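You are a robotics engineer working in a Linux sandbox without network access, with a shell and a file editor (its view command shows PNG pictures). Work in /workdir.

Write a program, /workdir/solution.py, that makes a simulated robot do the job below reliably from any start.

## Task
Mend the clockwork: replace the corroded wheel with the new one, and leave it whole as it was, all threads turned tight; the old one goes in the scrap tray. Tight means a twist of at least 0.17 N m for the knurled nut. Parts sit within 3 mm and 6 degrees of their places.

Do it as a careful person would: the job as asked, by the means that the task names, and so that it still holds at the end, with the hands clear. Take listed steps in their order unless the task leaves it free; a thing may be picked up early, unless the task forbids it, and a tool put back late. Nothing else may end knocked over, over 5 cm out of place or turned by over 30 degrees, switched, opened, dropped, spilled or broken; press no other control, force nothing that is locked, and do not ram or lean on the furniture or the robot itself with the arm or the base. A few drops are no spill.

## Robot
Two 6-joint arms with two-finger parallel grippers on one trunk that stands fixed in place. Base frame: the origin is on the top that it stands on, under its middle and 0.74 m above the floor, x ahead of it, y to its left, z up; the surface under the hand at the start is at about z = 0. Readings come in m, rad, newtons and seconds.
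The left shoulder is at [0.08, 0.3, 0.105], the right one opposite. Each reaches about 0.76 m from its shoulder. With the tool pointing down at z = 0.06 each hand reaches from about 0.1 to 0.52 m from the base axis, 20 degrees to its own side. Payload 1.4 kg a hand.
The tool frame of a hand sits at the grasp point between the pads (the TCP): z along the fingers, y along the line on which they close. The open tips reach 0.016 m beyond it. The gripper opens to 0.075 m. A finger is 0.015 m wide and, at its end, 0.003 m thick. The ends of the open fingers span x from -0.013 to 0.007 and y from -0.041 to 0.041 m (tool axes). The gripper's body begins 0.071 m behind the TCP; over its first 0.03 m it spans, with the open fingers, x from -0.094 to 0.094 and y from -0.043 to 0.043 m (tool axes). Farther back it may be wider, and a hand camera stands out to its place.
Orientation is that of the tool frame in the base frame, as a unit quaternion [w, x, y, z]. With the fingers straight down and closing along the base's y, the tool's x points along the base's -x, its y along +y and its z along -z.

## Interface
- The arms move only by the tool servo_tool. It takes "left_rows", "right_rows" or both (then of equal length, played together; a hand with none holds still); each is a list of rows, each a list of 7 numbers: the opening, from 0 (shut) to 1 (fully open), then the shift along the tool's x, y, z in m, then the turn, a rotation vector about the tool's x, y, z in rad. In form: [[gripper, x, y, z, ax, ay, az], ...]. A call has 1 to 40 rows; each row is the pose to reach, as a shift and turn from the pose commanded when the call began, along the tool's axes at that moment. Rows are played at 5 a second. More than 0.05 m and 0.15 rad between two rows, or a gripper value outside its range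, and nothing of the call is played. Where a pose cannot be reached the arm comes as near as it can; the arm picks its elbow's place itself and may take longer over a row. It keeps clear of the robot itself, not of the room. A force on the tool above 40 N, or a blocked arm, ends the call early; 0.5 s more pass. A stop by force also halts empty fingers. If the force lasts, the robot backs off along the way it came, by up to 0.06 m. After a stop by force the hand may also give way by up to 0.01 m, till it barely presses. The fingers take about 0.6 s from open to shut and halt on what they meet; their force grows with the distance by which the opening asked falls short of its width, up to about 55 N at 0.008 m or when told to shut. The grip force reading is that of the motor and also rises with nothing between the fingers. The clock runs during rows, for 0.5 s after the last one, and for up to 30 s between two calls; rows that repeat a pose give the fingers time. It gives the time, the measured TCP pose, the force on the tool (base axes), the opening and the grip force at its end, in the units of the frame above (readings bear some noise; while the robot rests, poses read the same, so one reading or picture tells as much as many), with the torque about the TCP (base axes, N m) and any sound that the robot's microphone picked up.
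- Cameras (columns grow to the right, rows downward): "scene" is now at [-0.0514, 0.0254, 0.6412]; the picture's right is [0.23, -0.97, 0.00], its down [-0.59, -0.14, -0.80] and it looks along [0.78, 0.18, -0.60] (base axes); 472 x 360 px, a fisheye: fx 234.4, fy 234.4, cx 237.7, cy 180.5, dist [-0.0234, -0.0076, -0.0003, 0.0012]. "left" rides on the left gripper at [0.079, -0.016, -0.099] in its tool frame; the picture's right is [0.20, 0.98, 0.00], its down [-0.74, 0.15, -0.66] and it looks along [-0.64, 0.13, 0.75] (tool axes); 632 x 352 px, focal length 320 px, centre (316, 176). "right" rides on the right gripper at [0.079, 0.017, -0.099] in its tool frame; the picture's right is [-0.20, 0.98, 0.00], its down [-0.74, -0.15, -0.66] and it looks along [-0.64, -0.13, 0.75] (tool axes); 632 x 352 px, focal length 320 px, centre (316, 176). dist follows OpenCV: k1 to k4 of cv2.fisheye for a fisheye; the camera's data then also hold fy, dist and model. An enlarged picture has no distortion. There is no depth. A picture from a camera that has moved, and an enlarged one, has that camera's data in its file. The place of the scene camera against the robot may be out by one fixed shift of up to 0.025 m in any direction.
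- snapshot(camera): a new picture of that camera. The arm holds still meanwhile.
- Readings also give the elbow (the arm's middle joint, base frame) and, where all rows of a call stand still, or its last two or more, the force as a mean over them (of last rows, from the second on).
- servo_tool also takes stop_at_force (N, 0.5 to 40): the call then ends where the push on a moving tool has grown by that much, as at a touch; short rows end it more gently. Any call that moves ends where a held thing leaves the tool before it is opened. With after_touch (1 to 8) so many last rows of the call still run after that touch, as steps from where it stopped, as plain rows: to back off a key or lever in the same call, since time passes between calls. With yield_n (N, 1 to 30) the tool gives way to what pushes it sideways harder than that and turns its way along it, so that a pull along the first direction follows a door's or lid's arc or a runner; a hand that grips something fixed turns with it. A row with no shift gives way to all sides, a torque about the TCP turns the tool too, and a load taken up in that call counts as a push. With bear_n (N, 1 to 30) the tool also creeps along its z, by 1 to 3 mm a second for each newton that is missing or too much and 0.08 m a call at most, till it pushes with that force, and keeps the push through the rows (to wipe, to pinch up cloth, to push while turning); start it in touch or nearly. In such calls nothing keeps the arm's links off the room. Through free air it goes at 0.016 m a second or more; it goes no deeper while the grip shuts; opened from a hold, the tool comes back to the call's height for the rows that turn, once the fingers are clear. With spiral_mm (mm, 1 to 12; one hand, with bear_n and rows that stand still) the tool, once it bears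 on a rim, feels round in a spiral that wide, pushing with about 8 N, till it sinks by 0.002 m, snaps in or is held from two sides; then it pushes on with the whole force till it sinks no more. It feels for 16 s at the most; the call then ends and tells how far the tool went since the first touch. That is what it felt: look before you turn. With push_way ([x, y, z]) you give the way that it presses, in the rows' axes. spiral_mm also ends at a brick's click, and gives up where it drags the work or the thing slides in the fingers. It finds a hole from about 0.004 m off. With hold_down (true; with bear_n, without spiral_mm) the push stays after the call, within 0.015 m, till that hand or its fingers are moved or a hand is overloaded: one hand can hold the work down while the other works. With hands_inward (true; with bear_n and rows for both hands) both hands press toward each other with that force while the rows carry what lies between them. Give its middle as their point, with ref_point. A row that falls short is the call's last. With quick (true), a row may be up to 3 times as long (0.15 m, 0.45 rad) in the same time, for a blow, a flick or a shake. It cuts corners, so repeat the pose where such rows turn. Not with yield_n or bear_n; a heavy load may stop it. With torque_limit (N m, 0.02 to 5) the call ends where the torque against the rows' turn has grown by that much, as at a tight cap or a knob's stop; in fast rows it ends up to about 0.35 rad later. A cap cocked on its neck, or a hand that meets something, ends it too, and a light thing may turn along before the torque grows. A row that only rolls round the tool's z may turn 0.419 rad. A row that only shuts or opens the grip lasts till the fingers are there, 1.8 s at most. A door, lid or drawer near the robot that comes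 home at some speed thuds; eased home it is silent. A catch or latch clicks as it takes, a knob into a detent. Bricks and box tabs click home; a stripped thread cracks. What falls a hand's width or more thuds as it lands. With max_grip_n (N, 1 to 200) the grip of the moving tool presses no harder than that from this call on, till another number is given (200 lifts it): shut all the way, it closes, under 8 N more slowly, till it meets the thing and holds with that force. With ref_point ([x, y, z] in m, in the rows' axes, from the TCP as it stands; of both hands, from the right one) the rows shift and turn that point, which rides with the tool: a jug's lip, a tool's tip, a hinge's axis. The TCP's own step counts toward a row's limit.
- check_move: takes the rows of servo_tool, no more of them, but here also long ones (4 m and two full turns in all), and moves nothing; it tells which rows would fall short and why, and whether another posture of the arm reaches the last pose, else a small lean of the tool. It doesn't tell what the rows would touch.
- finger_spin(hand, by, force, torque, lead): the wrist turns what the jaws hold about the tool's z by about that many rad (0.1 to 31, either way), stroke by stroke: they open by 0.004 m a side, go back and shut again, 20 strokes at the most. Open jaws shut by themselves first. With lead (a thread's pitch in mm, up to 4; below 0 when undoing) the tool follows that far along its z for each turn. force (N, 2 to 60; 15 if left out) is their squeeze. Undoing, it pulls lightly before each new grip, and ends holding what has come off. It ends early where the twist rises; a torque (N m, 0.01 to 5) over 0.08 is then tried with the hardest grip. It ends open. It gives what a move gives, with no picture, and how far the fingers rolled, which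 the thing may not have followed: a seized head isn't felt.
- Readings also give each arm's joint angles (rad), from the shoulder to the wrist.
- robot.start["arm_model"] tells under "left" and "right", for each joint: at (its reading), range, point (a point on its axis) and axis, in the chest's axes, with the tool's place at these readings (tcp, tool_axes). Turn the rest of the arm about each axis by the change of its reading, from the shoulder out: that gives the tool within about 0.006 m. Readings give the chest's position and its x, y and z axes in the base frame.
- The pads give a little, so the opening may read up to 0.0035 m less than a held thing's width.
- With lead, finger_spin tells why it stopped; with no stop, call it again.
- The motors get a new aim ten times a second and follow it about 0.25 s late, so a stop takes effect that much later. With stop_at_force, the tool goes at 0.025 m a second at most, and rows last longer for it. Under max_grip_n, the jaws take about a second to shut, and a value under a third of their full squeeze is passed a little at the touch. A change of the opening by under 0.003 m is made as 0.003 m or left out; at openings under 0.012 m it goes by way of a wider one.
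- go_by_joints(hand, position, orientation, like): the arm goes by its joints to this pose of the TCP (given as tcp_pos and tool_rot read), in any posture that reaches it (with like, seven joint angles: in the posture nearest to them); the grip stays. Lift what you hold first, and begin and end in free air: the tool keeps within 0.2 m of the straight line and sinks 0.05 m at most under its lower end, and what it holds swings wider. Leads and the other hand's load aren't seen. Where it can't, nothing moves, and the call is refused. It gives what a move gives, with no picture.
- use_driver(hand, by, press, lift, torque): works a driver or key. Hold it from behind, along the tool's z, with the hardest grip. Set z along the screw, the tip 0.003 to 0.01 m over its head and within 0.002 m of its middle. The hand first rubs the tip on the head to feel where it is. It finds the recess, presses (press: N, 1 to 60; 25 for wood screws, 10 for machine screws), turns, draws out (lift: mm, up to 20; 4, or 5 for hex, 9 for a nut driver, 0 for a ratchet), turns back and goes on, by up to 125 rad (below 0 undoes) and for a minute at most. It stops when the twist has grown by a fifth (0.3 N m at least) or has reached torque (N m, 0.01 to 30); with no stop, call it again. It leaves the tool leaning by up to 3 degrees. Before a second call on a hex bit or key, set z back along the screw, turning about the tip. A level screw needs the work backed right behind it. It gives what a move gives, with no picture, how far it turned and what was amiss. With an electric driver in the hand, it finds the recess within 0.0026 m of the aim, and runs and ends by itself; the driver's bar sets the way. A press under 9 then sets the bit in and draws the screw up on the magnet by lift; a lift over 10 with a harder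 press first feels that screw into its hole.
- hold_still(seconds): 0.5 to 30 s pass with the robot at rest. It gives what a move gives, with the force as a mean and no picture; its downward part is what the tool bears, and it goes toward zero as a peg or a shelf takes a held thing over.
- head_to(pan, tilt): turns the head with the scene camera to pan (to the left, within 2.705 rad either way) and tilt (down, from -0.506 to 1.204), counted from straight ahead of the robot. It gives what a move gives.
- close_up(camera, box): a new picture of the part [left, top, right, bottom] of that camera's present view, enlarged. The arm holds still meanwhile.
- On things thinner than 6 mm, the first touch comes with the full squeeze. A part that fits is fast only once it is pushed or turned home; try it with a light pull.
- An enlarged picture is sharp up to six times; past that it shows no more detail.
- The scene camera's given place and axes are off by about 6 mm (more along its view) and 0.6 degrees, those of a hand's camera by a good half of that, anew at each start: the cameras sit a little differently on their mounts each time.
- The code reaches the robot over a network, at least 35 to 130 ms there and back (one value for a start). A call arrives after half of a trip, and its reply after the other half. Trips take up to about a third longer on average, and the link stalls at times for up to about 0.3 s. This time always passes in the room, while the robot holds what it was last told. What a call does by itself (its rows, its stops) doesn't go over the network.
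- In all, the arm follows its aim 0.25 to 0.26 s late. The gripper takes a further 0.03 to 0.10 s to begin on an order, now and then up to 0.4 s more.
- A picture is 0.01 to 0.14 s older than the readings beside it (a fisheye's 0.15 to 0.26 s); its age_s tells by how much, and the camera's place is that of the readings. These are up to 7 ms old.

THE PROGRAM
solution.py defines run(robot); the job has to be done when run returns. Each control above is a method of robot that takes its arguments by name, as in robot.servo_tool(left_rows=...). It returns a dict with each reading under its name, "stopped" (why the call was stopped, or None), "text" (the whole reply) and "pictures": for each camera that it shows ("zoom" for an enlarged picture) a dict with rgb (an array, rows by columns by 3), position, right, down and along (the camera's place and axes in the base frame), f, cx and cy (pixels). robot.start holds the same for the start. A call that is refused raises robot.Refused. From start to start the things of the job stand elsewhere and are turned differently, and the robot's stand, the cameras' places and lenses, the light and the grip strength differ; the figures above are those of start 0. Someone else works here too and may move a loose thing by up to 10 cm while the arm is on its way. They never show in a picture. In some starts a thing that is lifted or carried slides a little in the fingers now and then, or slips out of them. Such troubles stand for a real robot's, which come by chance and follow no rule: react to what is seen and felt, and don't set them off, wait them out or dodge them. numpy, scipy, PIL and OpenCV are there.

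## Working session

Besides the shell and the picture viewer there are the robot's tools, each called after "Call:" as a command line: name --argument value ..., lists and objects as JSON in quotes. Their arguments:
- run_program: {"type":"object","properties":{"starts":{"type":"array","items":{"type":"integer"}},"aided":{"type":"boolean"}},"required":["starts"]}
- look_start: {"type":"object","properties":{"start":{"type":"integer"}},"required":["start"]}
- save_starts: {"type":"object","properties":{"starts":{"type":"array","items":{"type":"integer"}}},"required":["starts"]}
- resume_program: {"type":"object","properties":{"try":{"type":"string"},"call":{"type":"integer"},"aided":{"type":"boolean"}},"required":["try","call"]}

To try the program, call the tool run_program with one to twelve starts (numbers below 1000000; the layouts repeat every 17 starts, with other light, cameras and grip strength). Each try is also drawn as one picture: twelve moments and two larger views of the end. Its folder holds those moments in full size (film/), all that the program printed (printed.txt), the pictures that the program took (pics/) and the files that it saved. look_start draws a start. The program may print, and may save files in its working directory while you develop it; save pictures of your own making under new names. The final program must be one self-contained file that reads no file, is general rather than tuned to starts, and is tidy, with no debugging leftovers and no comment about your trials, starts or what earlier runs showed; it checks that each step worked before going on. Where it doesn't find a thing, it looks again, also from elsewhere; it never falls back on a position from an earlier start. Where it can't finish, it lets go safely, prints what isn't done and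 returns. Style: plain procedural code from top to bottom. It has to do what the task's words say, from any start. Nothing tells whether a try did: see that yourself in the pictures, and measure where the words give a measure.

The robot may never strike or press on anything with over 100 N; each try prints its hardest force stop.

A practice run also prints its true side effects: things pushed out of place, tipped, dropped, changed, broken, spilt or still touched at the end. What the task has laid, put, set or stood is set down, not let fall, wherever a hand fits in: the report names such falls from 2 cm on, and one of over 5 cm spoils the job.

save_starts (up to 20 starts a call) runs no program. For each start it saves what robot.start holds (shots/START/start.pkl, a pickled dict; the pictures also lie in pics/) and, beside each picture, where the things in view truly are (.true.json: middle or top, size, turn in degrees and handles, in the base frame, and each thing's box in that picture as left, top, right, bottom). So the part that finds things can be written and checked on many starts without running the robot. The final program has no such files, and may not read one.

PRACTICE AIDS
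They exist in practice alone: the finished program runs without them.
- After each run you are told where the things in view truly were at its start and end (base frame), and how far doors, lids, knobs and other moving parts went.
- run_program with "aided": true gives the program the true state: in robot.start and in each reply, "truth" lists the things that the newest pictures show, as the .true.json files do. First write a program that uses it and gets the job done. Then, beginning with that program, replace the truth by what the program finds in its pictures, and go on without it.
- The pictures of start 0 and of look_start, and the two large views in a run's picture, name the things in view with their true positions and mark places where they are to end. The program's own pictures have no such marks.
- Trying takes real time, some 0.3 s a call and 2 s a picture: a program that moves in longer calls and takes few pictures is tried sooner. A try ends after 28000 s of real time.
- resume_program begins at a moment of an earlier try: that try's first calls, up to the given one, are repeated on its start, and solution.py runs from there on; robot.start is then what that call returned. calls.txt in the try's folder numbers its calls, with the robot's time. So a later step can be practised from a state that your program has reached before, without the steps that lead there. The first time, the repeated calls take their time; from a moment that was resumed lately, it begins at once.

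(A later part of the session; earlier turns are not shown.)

View /workdir/pics/m.png

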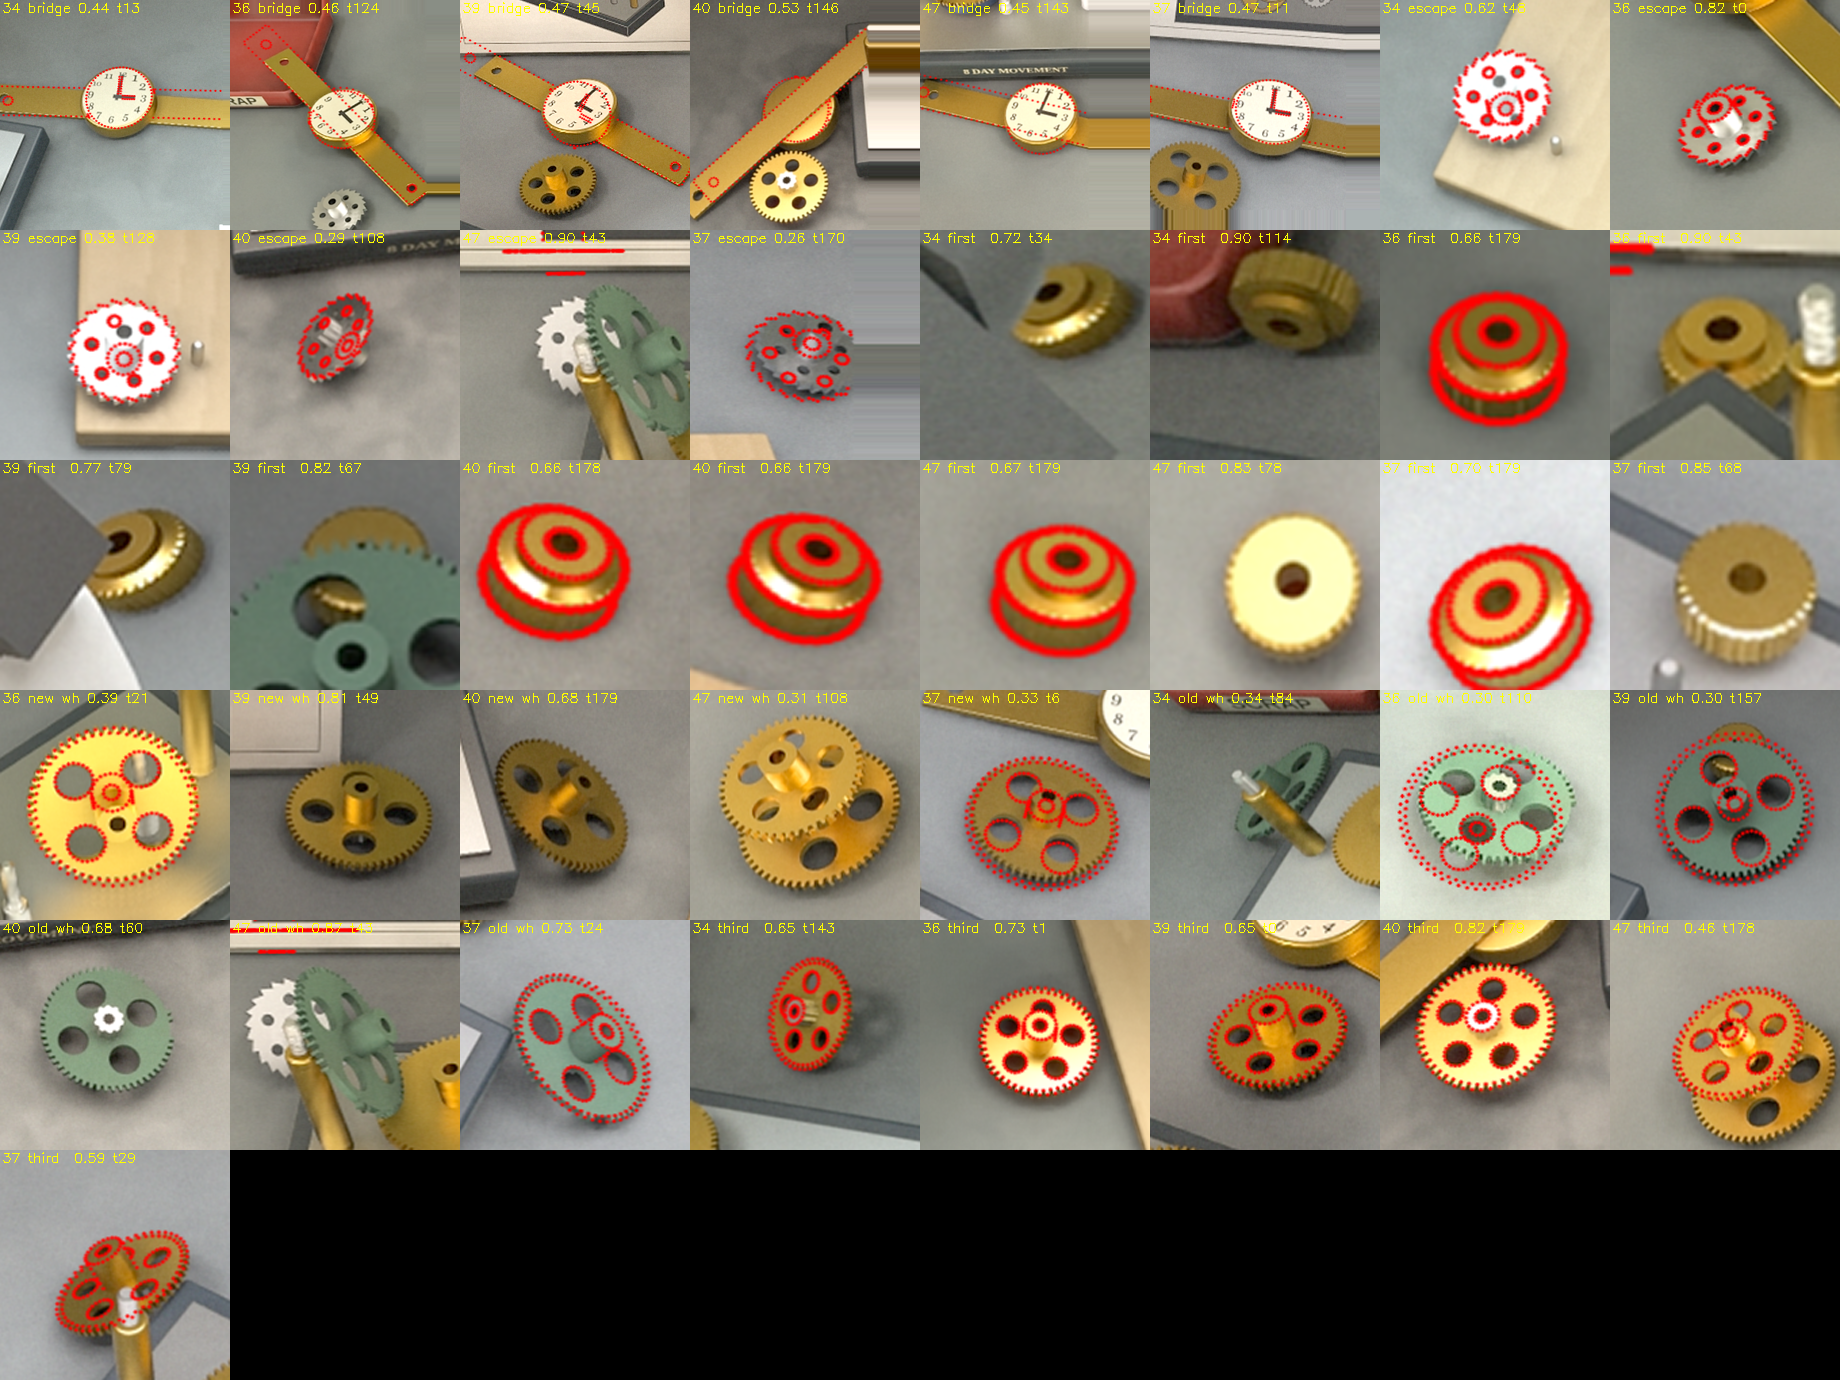

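```bash
cd /workdir/dev; ls -la; cat mk; wc -l *.py
```

```text
total 268
drwxr-xr-x  2 agent agent  4096 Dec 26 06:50 .
drwxr-xr-x 10 agent agent  4096 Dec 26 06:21 ..
-rw-r--r--  1 agent agent  5302 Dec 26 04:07 T005.pkl
-rw-r--r--  1 agent agent 13200 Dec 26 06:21 arm.py
-rw-r--r--  1 agent agent  1391 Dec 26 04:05 ba0.py
-rw-r--r--  1 agent agent  2863 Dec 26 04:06 ba1.py
-rw-r--r--  1 agent agent  2939 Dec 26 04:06 ba2.py
-rw-r--r--  1 agent agent  5130 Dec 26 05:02 ba3.py
-rw-r--r--  1 agent agent  2239 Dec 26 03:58 base.py
-rw-r--r--  1 agent agent  3333 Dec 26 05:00 dbg.py
-rw-r--r--  1 agent agent  1356 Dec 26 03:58 e1.py
-rw-r--r--  1 agent agent  4360 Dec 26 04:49 e10.py
-rw-r--r--  1 agent agent   910 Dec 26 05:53 e11.py
-rw-r--r--  1 agent agent  2306 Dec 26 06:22 e12.py
-rw-r--r--  1 agent agent  1999 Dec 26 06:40 e13.py
-rw-r--r--  1 agent agent  1832 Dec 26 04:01 e2.py
-rw-r--r--  1 agent agent  1106 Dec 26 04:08 e3.py
-rw-r--r--  1 agent agent  1151 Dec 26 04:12 e4.py
-rw-r--r--  1 agent agent  1232 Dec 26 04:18 e5.py
-rw-r--r--  1 agent agent  1583 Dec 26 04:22 e6.py
-rw-r--r--  1 agent agent  2042 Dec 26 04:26 e7.py
-rw-r--r--  1 agent agent   923 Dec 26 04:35 e8.py
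-rw-r--r--  1 agent agent   990 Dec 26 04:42 e9.py
-rw-r--r--  1 agent agent   350 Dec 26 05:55 ed.py
-rw-r--r--  1 agent agent   669 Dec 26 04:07 err.py
-rw-r--r--  1 agent agent  1594 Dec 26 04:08 err2.py
-rw-r--r--  1 agent agent  3794 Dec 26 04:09 fing.py
-rw-r--r--  1 agent agent  3650 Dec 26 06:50 fit.py
-rw-r--r--  1 agent agent   357 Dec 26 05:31 full.py
-rw-r--r--  1 agent agent 23126 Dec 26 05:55 job.py
-rw-r--r--  1 agent agent  1703 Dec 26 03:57 kin.py
-rwxr-xr-x  1 agent agent   151 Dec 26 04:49 mk
-rw-r--r--  1 agent agent   618 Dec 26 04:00 mont.py
-rw-r--r--  1 agent agent  1829 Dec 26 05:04 ph.py
-rw-r--r--  1 agent agent  7343 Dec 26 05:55 plan.py
-rw-r--r--  1 agent agent  5880 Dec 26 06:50 scene.py
-rw-r--r--  1 agent agent  5883 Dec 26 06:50 shapes.py
-rw-r--r--  1 agent agent   957 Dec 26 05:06 t_false.py
-rw-r--r--  1 agent agent   699 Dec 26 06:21 t_hand.py
-rw-r--r--  1 agent agent   991 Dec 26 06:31 t_nut.py
-rw-r--r--  1 agent agent  2209 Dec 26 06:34 t_nut2.py
-rw-r--r--  1 agent agent   513 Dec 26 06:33 t_nut3.py
-rw-r--r--  1 agent agent   759 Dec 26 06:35 t_nut4.py
-rw-r--r--  1 agent agent  1240 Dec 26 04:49 t_plan.py
-rw-r--r--  1 agent agent   710 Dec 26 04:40 t_reach.py
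-rw-r--r--  1 agent agent  1601 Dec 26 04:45 t_scene.py
-rw-r--r--  1 agent agent  2581 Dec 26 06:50 t_spot.py
-rw-r--r--  1 agent agent   515 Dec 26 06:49 t_top.py
-rw-r--r--  1 agent agent   818 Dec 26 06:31 t_under.py
-rw-r--r--  1 agent agent   759 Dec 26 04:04 util.py
-rw-r--r--  1 agent agent  6042 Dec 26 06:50 vis.py
#!/bin/sh
cd /workdir/dev; cat vis.py fit.py shapes.py arm.py scene.py plan.py job.py dbg.py $1 > ../solution.py; python3 -m py_compile ../solution.py
   298 arm.py
    21 ba0.py
    45 ba1.py
    51 ba2.py
    69 ba3.py
    40 base.py
    73 dbg.py
    31 e1.py
    69 e10.py
    18 e11.py
    43 e12.py
    38 e13.py
    34 e2.py
    23 e3.py
    22 e4.py
    26 e5.py
    30 e6.py
    36 e7.py
    18 e8.py
    23 e9.py
     8 ed.py
     8 err.py
    27 err2.py
    57 fing.py
    82 fit.py
    14 full.py
   546 job.py
    34 kin.py
    11 mont.py
    25 ph.py
   170 plan.py
   115 scene.py
    96 shapes.py
    12 t_false.py
    13 t_hand.py
    15 t_nut.py
    36 t_nut2.py
     6 t_nut3.py
    15 t_nut4.py
    17 t_plan.py
    14 t_reach.py
    21 t_scene.py
    26 t_spot.py
     9 t_top.py
    15 t_under.py
    14 util.py
   159 vis.py
  2573 total
```

```bash
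cd /workdir/dev; cat vis.py fit.py shapes.py
```

```text
import numpy as np, cv2
from scipy.spatial.transform import Rotation


def frame(p=(0, 0, 0), R=None):
    T = np.eye(4)
    T[:3, 3] = p
    if R is not None:
        T[:3, :3] = R
    return T


def rot(v):
    return cv2.Rodrigues(np.asarray(v, float))[0]


def rotvec(R):
    return Rotation.from_matrix(R).as_rotvec()


def flat(x, y, z, yaw=0.0):
    return frame((x, y, z), rot((0, 0, yaw)))


def inv(T):
    return frame(-T[:3, :3].T @ T[:3, 3], T[:3, :3].T)


def apply(T, P):
    return np.asarray(P, float) @ T[:3, :3].T + T[:3, 3]


def unit(v):
    return v / np.maximum(np.linalg.norm(v, axis=-1, keepdims=True), 1e-12)


def tipping(a, b):
    """The least rotation that takes the direction a to the direction b."""
    return rot(unit(np.cross(a, b)) * np.arccos(np.clip(np.dot(a, b), -1, 1)))


def ring(r, z, x=0.0, y=0.0, n=40):
    a = (np.arange(n) + 0.5) * 2 * np.pi / n
    c, s, o = np.cos(a), np.sin(a), np.zeros(n)
    return np.c_[x + r * c, y + r * s, o + z, -s, c, o]


def line(a, b, n):
    a, b = np.array(a, float), np.array(b, float)
    t = (np.arange(n)[:, None] + 0.5) / n
    return np.c_[a + t * (b - a), np.tile(unit(b - a), (n, 1))]


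def oblong(hx, hy, z, nx, ny):
    return np.vstack([line((-hx, s * hy, z), (hx, s * hy, z), nx) for s in (-1, 1)]
                     + [line((s * hx, -hy, z), (s * hx, hy, z), ny) for s in (-1, 1)])


def zigzag(r0, r1, z, count):
    a = np.arange(2 * count + 1) * np.pi / count
    r = np.resize((r0, r1), len(a))
    corners = np.c_[r * np.cos(a), r * np.sin(a), np.full(len(a), z)]
    return np.vstack([line(p, q, 2) for p, q in zip(corners, corners[1:])])


def outline(shape, eye):
    """Edge points with tangents of a shape, with the flanks of its cylinders as seen from eye."""
    E = [shape["edges"] if eye[2] > 0.01 else shape["under"]]
    for x, y, r, z0, z1, n in shape["cyls"]:
        d = eye[:2] - (x, y)
        if n:
            for s in (-1, 1):
                a = np.arctan2(d[1], d[0]) + s * np.arccos(min(1.0, r / np.hypot(*d)))
                q = (x + r * np.cos(a), y + r * np.sin(a))
                E.append(line((*q, z0), (*q, z1), n))
    return np.vstack(E)


def hidden(P, eye, shape, grow):
    """Which of the points P the solids of a shape, grown by that much, hide from eye."""
    D = eye - P
    D[np.abs(D) < 1e-9] = 1e-9
    out = np.zeros(len(P), bool)
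    for x, y, r, z0, z1, _ in shape["cyls"]:
        ta, tb = (z0 - grow - P[:, 2]) / D[:, 2], (z1 + grow - P[:, 2]) / D[:, 2]
        q = P[:, :2] - (x, y)
        a, b = (D[:, :2] ** 2).sum(1), (q * D[:, :2]).sum(1)
        disc = b * b - a * ((q * q).sum(1) - (r + grow) ** 2)
        w = np.sqrt(np.maximum(disc, 0))
        lo = np.maximum(np.maximum(np.minimum(ta, tb), (-b - w) / a), 0)
        hi = np.minimum(np.minimum(np.maximum(ta, tb), (-b + w) / a), 1)
        out |= (disc > 0) & (lo < hi)
    for hx, hy, z0, z1 in shape["boxes"]:
        ta = (np.array([-hx, -hy, z0]) - grow - P) / D
        tb = (np.array([hx, hy, z1]) + grow - P) / D
        out |= np.maximum(np.minimum(ta, tb).max(1), 0) < np.minimum(np.maximum(ta, tb).min(1), 1)
    return out


def gradients(rgb, blur):
    img = cv2.GaussianBlur(np.log(rgb.astype(np.float32) + 40), (0, 0), blur)
    gx, gy = cv2.Sobel(img, cv2.CV_32F, 1, 0) / 8, cv2.Sobel(img, cv2.CV_32F, 0, 1) / 8
    return np.dstack([(gx * gx).sum(2), (gx * gy).sum(2), (gy * gy).sum(2)])


def view_of(pic):
    """A picture with its camera's pose and its colour gradients."""
    grad = gradients(pic["rgb"], 1.0)
    R = Rotation.from_matrix(np.array([pic["right"], pic["down"], pic["along"]]).T).as_matrix()
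    return {"rgb": pic["rgb"], "grad": grad, "f": pic["f"], "c": np.array([pic["cx"], pic["cy"]]) - 0.5,
            "grain": max(np.sqrt(np.percentile(grad[..., 0] + grad[..., 2], 40)), 0.003),
            "pose": frame(pic["position"], R), "free": np.ones(grad.shape[:2], np.uint8)}


def shrunk_view(view, scale):
    rgb = cv2.resize(view["rgb"], None, fx=scale, fy=scale, interpolation=cv2.INTER_AREA)
    return {**view, "rgb": rgb, "grad": gradients(rgb, 0.8), "f": view["f"] * scale, "c": (view["c"] + 0.5) * scale - 0.5,
            "free": cv2.resize(view["free"], rgb.shape[1::-1], interpolation=cv2.INTER_NEAREST), "grain": 0.01}


def pixels(view, Q):
    return Q[..., :2] / np.maximum(Q[..., 2:], 1e-3) * view["f"] + view["c"]


def in_sight(view, E, T, blockers):
    """Mask of the edge points E (frame T in the camera) that lie in the picture and are not hidden."""
    Q = apply(T, E[:, :3])
    u = np.round(pixels(view, Q)).astype(int)
    h, w = view["free"].shape
    ok = (Q[:, 2] > 0.02) & (u[:, 0] > 2) & (u[:, 0] < w - 3) & (u[:, 1] > 2) & (u[:, 1] < h - 3)
    ok[ok] = view["free"][u[ok, 1], u[ok, 0]] > 0
    for shape, B, grow in blockers:
        Bi = inv(B)
        ok[ok] = ~hidden(apply(Bi, Q[ok]), Bi[:3, 3], shape, grow)
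    return ok


def normals(view, E, T):
    Q = apply(T, E[:, :3])
    u = pixels(view, Q)
    t = unit(pixels(view, Q + 1e-4 * E[:, 3:] @ T[:3, :3].T) - u)
    return Q, u, np.c_[-t[:, 1], t[:, 0]]


def edge_peaks(view, u, n, reach):
    """Offsets and strengths of the picture's edges along the normals n through the pixels u."""
    s = np.arange(-reach - 1, reach + 2, dtype=np.float32)
    at = (u[:, None] + s[None, :, None] * n[:, None]).astype(np.float32)
    g = cv2.remap(view["grad"], at[..., 0], at[..., 1], cv2.INTER_LINEAR)
    free = cv2.remap(view["free"], at[..., 0], at[..., 1], cv2.INTER_NEAREST)
    nx, ny = n[:, :1], n[:, 1:]
    across = np.maximum(g[..., 0] * nx * nx + 2 * g[..., 1] * nx * ny + g[..., 2] * ny * ny, 1e-12)
    aligned = np.clip((across / (g[..., 0] + g[..., 2] + 1e-12) - 0.7) / 0.2, 0, 1)
    m = np.sqrt(across)
    a, b, c = m[:, :-2], m[:, 1:-1], m[:, 2:]
    peak = (b > a) & (b >= c) & (free[:, 1:-1] > 0)
    offset = s[1:-1] + np.clip(0.5 * (a - c) / np.minimum(a - 2 * b + c, -1e-9), -0.5, 0.5)
    q = (b / (3 * view["grain"])) ** 3
    return offset, peak * aligned[:, 1:-1] * q / (1 + q)


def twist(d):
    return frame(d[:3], rot(d[3:]))


def untwist(T):
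    return np.r_[T[:3, 3], rotvec(T[:3, :3])]


def spread(shift, turn):
    """Covariance of a pose from the standard deviations of its shift (m) and its turn (degrees)."""
    return np.diag(np.r_[np.ones(3) * shift, np.radians(np.ones(3) * turn)] ** 2)


def along_ray(T, shift, C):
    """The covariance C of the pose T in a camera's frame, widened by a shift along the line of sight."""
    ray = np.r_[unit(inv(T)[:3, 3]), 0, 0, 0]
    return C + shift ** 2 * np.outer(ray, ray)


def seen_edges(view, parts, T, others):
    """Visible edge points, in the frame T, of the parts (shape, pose in T); others (shape, pose) only hide."""
    eye = inv(T)[:3, 3]
    E = []
    for part, B in parts:
        e = outline(part, apply(inv(B), eye))
        E.append(np.c_[apply(B, e[:, :3]), e[:, 3:] @ B[:3, :3].T])
    E = np.vstack(E)
    blockers = [(part, T @ B, -0.0003) for part, B in parts] + [(part, B, 0.0005) for part, B in others]
    return E[in_sight(view, E, T, blockers)]


def settle(view, E, T0, C, d, blurs):
    """Draw the edges E, at T0 twisted by d, onto the picture's edges. C is the prior covariance of d."""
    Ci = np.linalg.inv(C)
    for blur in blurs:
        T = T0 @ twist(d)
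        Q, u, n = normals(view, E, T)
        offset, strength = edge_peaks(view, u, n, int(2.5 * blur + 2))
        g = view["f"] / Q[:, 2:] * np.c_[n, -(n * Q[:, :2]).sum(1, keepdims=True) / Q[:, 2:]] @ T0[:3, :3]
        J = np.c_[g, np.cross(E[:, :3] @ rot(d[3:]).T, g)]
        step = np.zeros(6)
        for _ in range(4):
            w = strength * np.exp(-0.5 * ((offset - (J @ step)[:, None]) / blur) ** 2)
            total = w.sum(1)
            y = (w * offset).sum(1) / (total + 1e-9)
            JW = J.T * (total / (total + 0.3) / (2 * blur) ** 2)
            H = JW @ J + Ci
            step = np.linalg.solve(H, JW @ y - Ci @ d)
        d = d + step
    hits = (strength * np.exp(-0.5 * ((offset - (J @ step)[:, None]) / max(blur, 1.0)) ** 2)).max(1)
    return d, np.linalg.inv(H), hits


def fit(view, parts, T0, C, others=(), tries=8, turns=(0.0,)):
    """Best pose in the camera's frame of a group of parts that is expected at T0 with covariance C."""
    rng = np.random.default_rng(1)
    root = np.linalg.cholesky(C)
    fine = 1.0 if view["f"] < 700 else 1.5
    best = {"pose": T0, "cov": C, "score": 0.0, "count": 0, "merit": -np.inf}
    for turn in turns:
        Tk = T0 @ flat(0, 0, 0, turn)
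        turned = np.kron(np.eye(2), rot((0, 0, -turn)))
        Ck = turned @ C @ turned.T
        E = seen_edges(view, parts, Tk, others)
        if len(E) < 12:
            continue
        u = pixels(view, apply(Tk, E[:, :3]))
        starts = [np.zeros(6)] + [turned @ root @ rng.normal(size=6) for _ in range(max(tries - 1, 6))]
        wander = np.mean([np.abs(pixels(view, apply(Tk @ twist(d), E[:, :3])) - u).mean() for d in starts[1:]])
        ladder = [b * fine for b in (8, 6, 4, 3, 2, 1.4) if b * fine < 1.5 * wander] + [fine]
        for k, d in enumerate(starts[:tries]):
            d = settle(view, E[::2] if len(E) > 200 else E, Tk, Ck, d, ladder[min(k % 3, len(ladder) - 1):])[0]
            E1 = seen_edges(view, parts, Tk @ twist(d), others)
            if len(E1) < 12:
                continue
            d, cov, hits = settle(view, E1, Tk, Ck, d, [fine, 0.7 * fine])
            merit = hits.sum() / (len(hits) + 10) - 0.002 * d @ np.linalg.solve(Ck, d)
            if merit > best["merit"]:
                best = {"pose": Tk @ twist(d), "cov": cov, "score": hits.mean(), "count": len(hits), "merit": merit}
    return best


# ---------------------------------------------------------------- the parts (metres, each in its own frame)

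SEAT = {"barrel": (-0.040, 0.012, 0.032), "old wheel": (-0.009, -0.0121, 0.039), "new wheel": (-0.009, -0.0121, 0.039),
        "third wheel": (0.0234, 0.0062, 0.046), "escape wheel": (0.0532, -0.0093, 0.053), "bridge": (0.0, 0.0, 0.082),
        "first nut": (-0.088, 0.0, 0.085), "second nut": (0.088, 0.0, 0.085)}
NUTS = ("first nut", "second nut")
PITCH, THREAD = 0.001, 0.0068
POSTS = [SEAT[name][:2] for name in NUTS]
ARBORS = [SEAT[name] for name in ("new wheel", "third wheel", "escape wheel")]


def shape(edges, cyls=(), boxes=(), under=None, **more):
    """Edges are points with tangents, as seen from above and from under it. The solids are upright cylinders (x, y,
    radius, foot, top, number of points on each flank) and centred boxes (half length, half width, foot, top)."""
    return {"edges": np.vstack(edges), "under": np.vstack(under or edges), "cyls": list(cyls), "boxes": list(boxes), **more}


def disc(r, z, teeth, holes, circle=0.0, hole=0.0, saw=False):
    def at(k, depth):
        return (r - depth) * np.cos(2 * np.pi * k / teeth), (r - depth) * np.sin(2 * np.pi * k / teeth), z
    edges = [ring(hole, z, circle * np.cos(a), circle * np.sin(a), int(8 + 2400 * hole))
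             for a in np.linspace(0, 2 * np.pi, holes, endpoint=False)]
    for k in range(teeth):
        edges += ([line(at(k + 0.2, 0), at(k + 1, 0.0021), 3)] if saw else
                  [line(at(k + 0.15, 0), at(k + 0.45, 0), 1), line(at(k + 0.6, 0.0021), at(k + 1, 0.0021), 1)])
    return edges


def wheel(r, teeth, holes, *more):
    hub = [ring(0.007, 0.025, n=24), ring(0.0028, 0.025, n=12)]
    pinion = [ring(0.0062, 0, n=20), ring(0.0027, 0, n=12)]
    cyls = [(0, 0, r - 0.0012, 0.008, 0.011, 0), (0, 0, 0.007, 0.011, 0.025, 6), (0, 0, 0.006, 0, 0.008, 0)]
    return shape(hub + disc(r, 0.011, teeth, holes, *more), cyls, under=pinion + disc(r, 0.008, teeth, holes, *more),
                 plain=shape([hub[0][::2], ring(r - 0.001, 0.011)], cyls, under=[pinion[0][::2], ring(r - 0.001, 0.008)]),
                 radius=r, width=0.014, pads=(0.0195, 0.0002), pin=0.022,
                 turns=np.arange(0, 2 * np.pi / np.gcd(teeth, holes), 0.13))


def nut():
    top, foot = [ring(0.00335, 0.013, n=20), ring(0.0112, 0.013, n=44)], [ring(0.00335, 0, n=20), ring(0.0083, 0, n=36)]
    knurl = [zigzag(0.01253, 0.01203, z, 32) for z in (0.0045, 0.0124)]
    rims = [ring(0.0122, z, n=24) for z in (0.0045, 0.0124)]
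    cyls = [(0, 0, 0.012, 0.0045, 0.0124, 0), (0, 0, 0.0112, 0.0124, 0.013, 0), (0, 0, 0.0083, 0, 0.0045, 0)]
    return shape(top + knurl, cyls, under=foot + knurl,
                 plain=shape(rims + [top[0][::2]], [(*cyls[0][:5], 3)] + cyls[1:], under=rims + [e[::2] for e in foot]),
                 radius=0.0125, width=0.025, pads=(0.0095, 0.0045), pin=0.0113, turns=np.arange(4) * np.pi / 64)


def bridge():
    face, back = [ring(0.0252, 0.016, n=60)], [ring(0.0262, 0.003, n=60)]
    hands = ([line((s * 0.001, 0.002, 0.0165), (s * 0.001, 0.018, 0.0165), 8) for s in (-1, 1)]
             + [line((0.002, s * 0.0013, 0.0165), (0.0125, s * 0.0013, 0.0165), 6) for s in (-1, 1)])
    bar = [[oblong(0.0999, 0.0119, z, 50, 8)] + [ring(0.0036, z, x, y, 12) for x, y in POSTS] for z in (0.0028, 0.0)]
    solids = [(0, 0, 0.027, 0.003, 0.0145, 4)], [(0.0999, 0.0119, 0, 0.0028)]
    rims = [ring(0.0268, z, n=32) for z in (0.003, 0.0148)]
    return shape(face + hands + bar[0], *solids, under=back + rims[1:] + bar[1],
                 plain=shape(rims, solids[0]),
                 radius=0.027, width=0.054, pads=(0.0125, 0.0055), pin=0.0143, turns=np.arange(0, 2 * np.pi, 0.13))


# Of a part that is handled: plain is its rough outline, the same however it is turned about its axis; width is its
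# width between the pads; pads tells how high up they take it from above and from below; pin is how far its pin
# rises above its seat.
SHAPE = {
    "stand": shape([oblong(0.0999, 0.0499, 0.0267, 60, 30), oblong(0.1101, 0.0598, 0.0215, 30, 16)]
                   + [ring(0.002, 0.0963, x, y, 10) for x, y in POSTS]
                   + [ring(0.0015, z + 0.022, x, y, 8) for x, y, z in ARBORS],
                   [(x, y, 0.0057, 0.027, 0.082, 16) for x, y in POSTS] + [(x, y, 0.003, 0.082, 0.0955, 0) for x, y in POSTS]
                   + [(x, y, 0.0025, z, z + 0.021, 5) for x, y, z in ARBORS]
                   + [(x, y, 0.0046, 0.027, z, 4) for x, y, z in ARBORS]),
    "tray": {"radius": 0.08}, "bridge": bridge(), "first nut": nut(), "second nut": nut(), "barrel": wheel(0.032, 64, 0),
    "old wheel": wheel(0.03, 56, 4, 0.017, 0.0068), "new wheel": wheel(0.03, 56, 4, 0.017, 0.0068),
    "third wheel": wheel(0.026, 48, 5, 0.015, 0.0049), "escape wheel": wheel(0.021, 24, 6, 0.0125, 0.0022, True)}
MIDDLE = frame((0, 0, 0.009))


def finger_edges(width):
    E = []
    for s in (-1, 1):
        def at(x, y, z):
            return x, s * (width / 2 + y), z
        E += [line(at(0.0045, 0.00295, 0.0153), at(0.00495, 0.0074, -0.0113), 16),
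              line(at(0.00495, 0.0074, -0.0113), at(0.0051, 0.0172, -0.035), 12),
              line(at(0.0045, 0.0003, 0.016), at(0.0045, 0.0017, 0.016), 4),
              line(at(0.0035, 0.0, 0.016), at(-0.0081, 0.0, 0.0153), 8),
              line(at(-0.0081, 0.0, 0.0153), at(-0.0382, 0.0011, -0.02), 16)]
    return np.vstack(E)


def finger_hulls(width):
    tip = [(0.005, 0, 0.0165), (0.005, 0.003, 0.016), (-0.0085, 0, 0.016), (-0.0085, 0.003, 0.016)]
    waist = [(0.005, 0, -0.0113), (0.005, 0.0075, -0.0113), (-0.031, 0, -0.0113), (-0.031, 0.0075, -0.0113)]
    root = [(0.007, 0, -0.06), (0.007, 0.03, -0.06), (-0.075, 0, -0.06), (-0.075, 0.03, -0.06)]
    return [(np.array(h) + (0, width / 2, 0)) * (1, s, 1) for h in (tip + waist, waist + root) for s in (-1, 1)]
```

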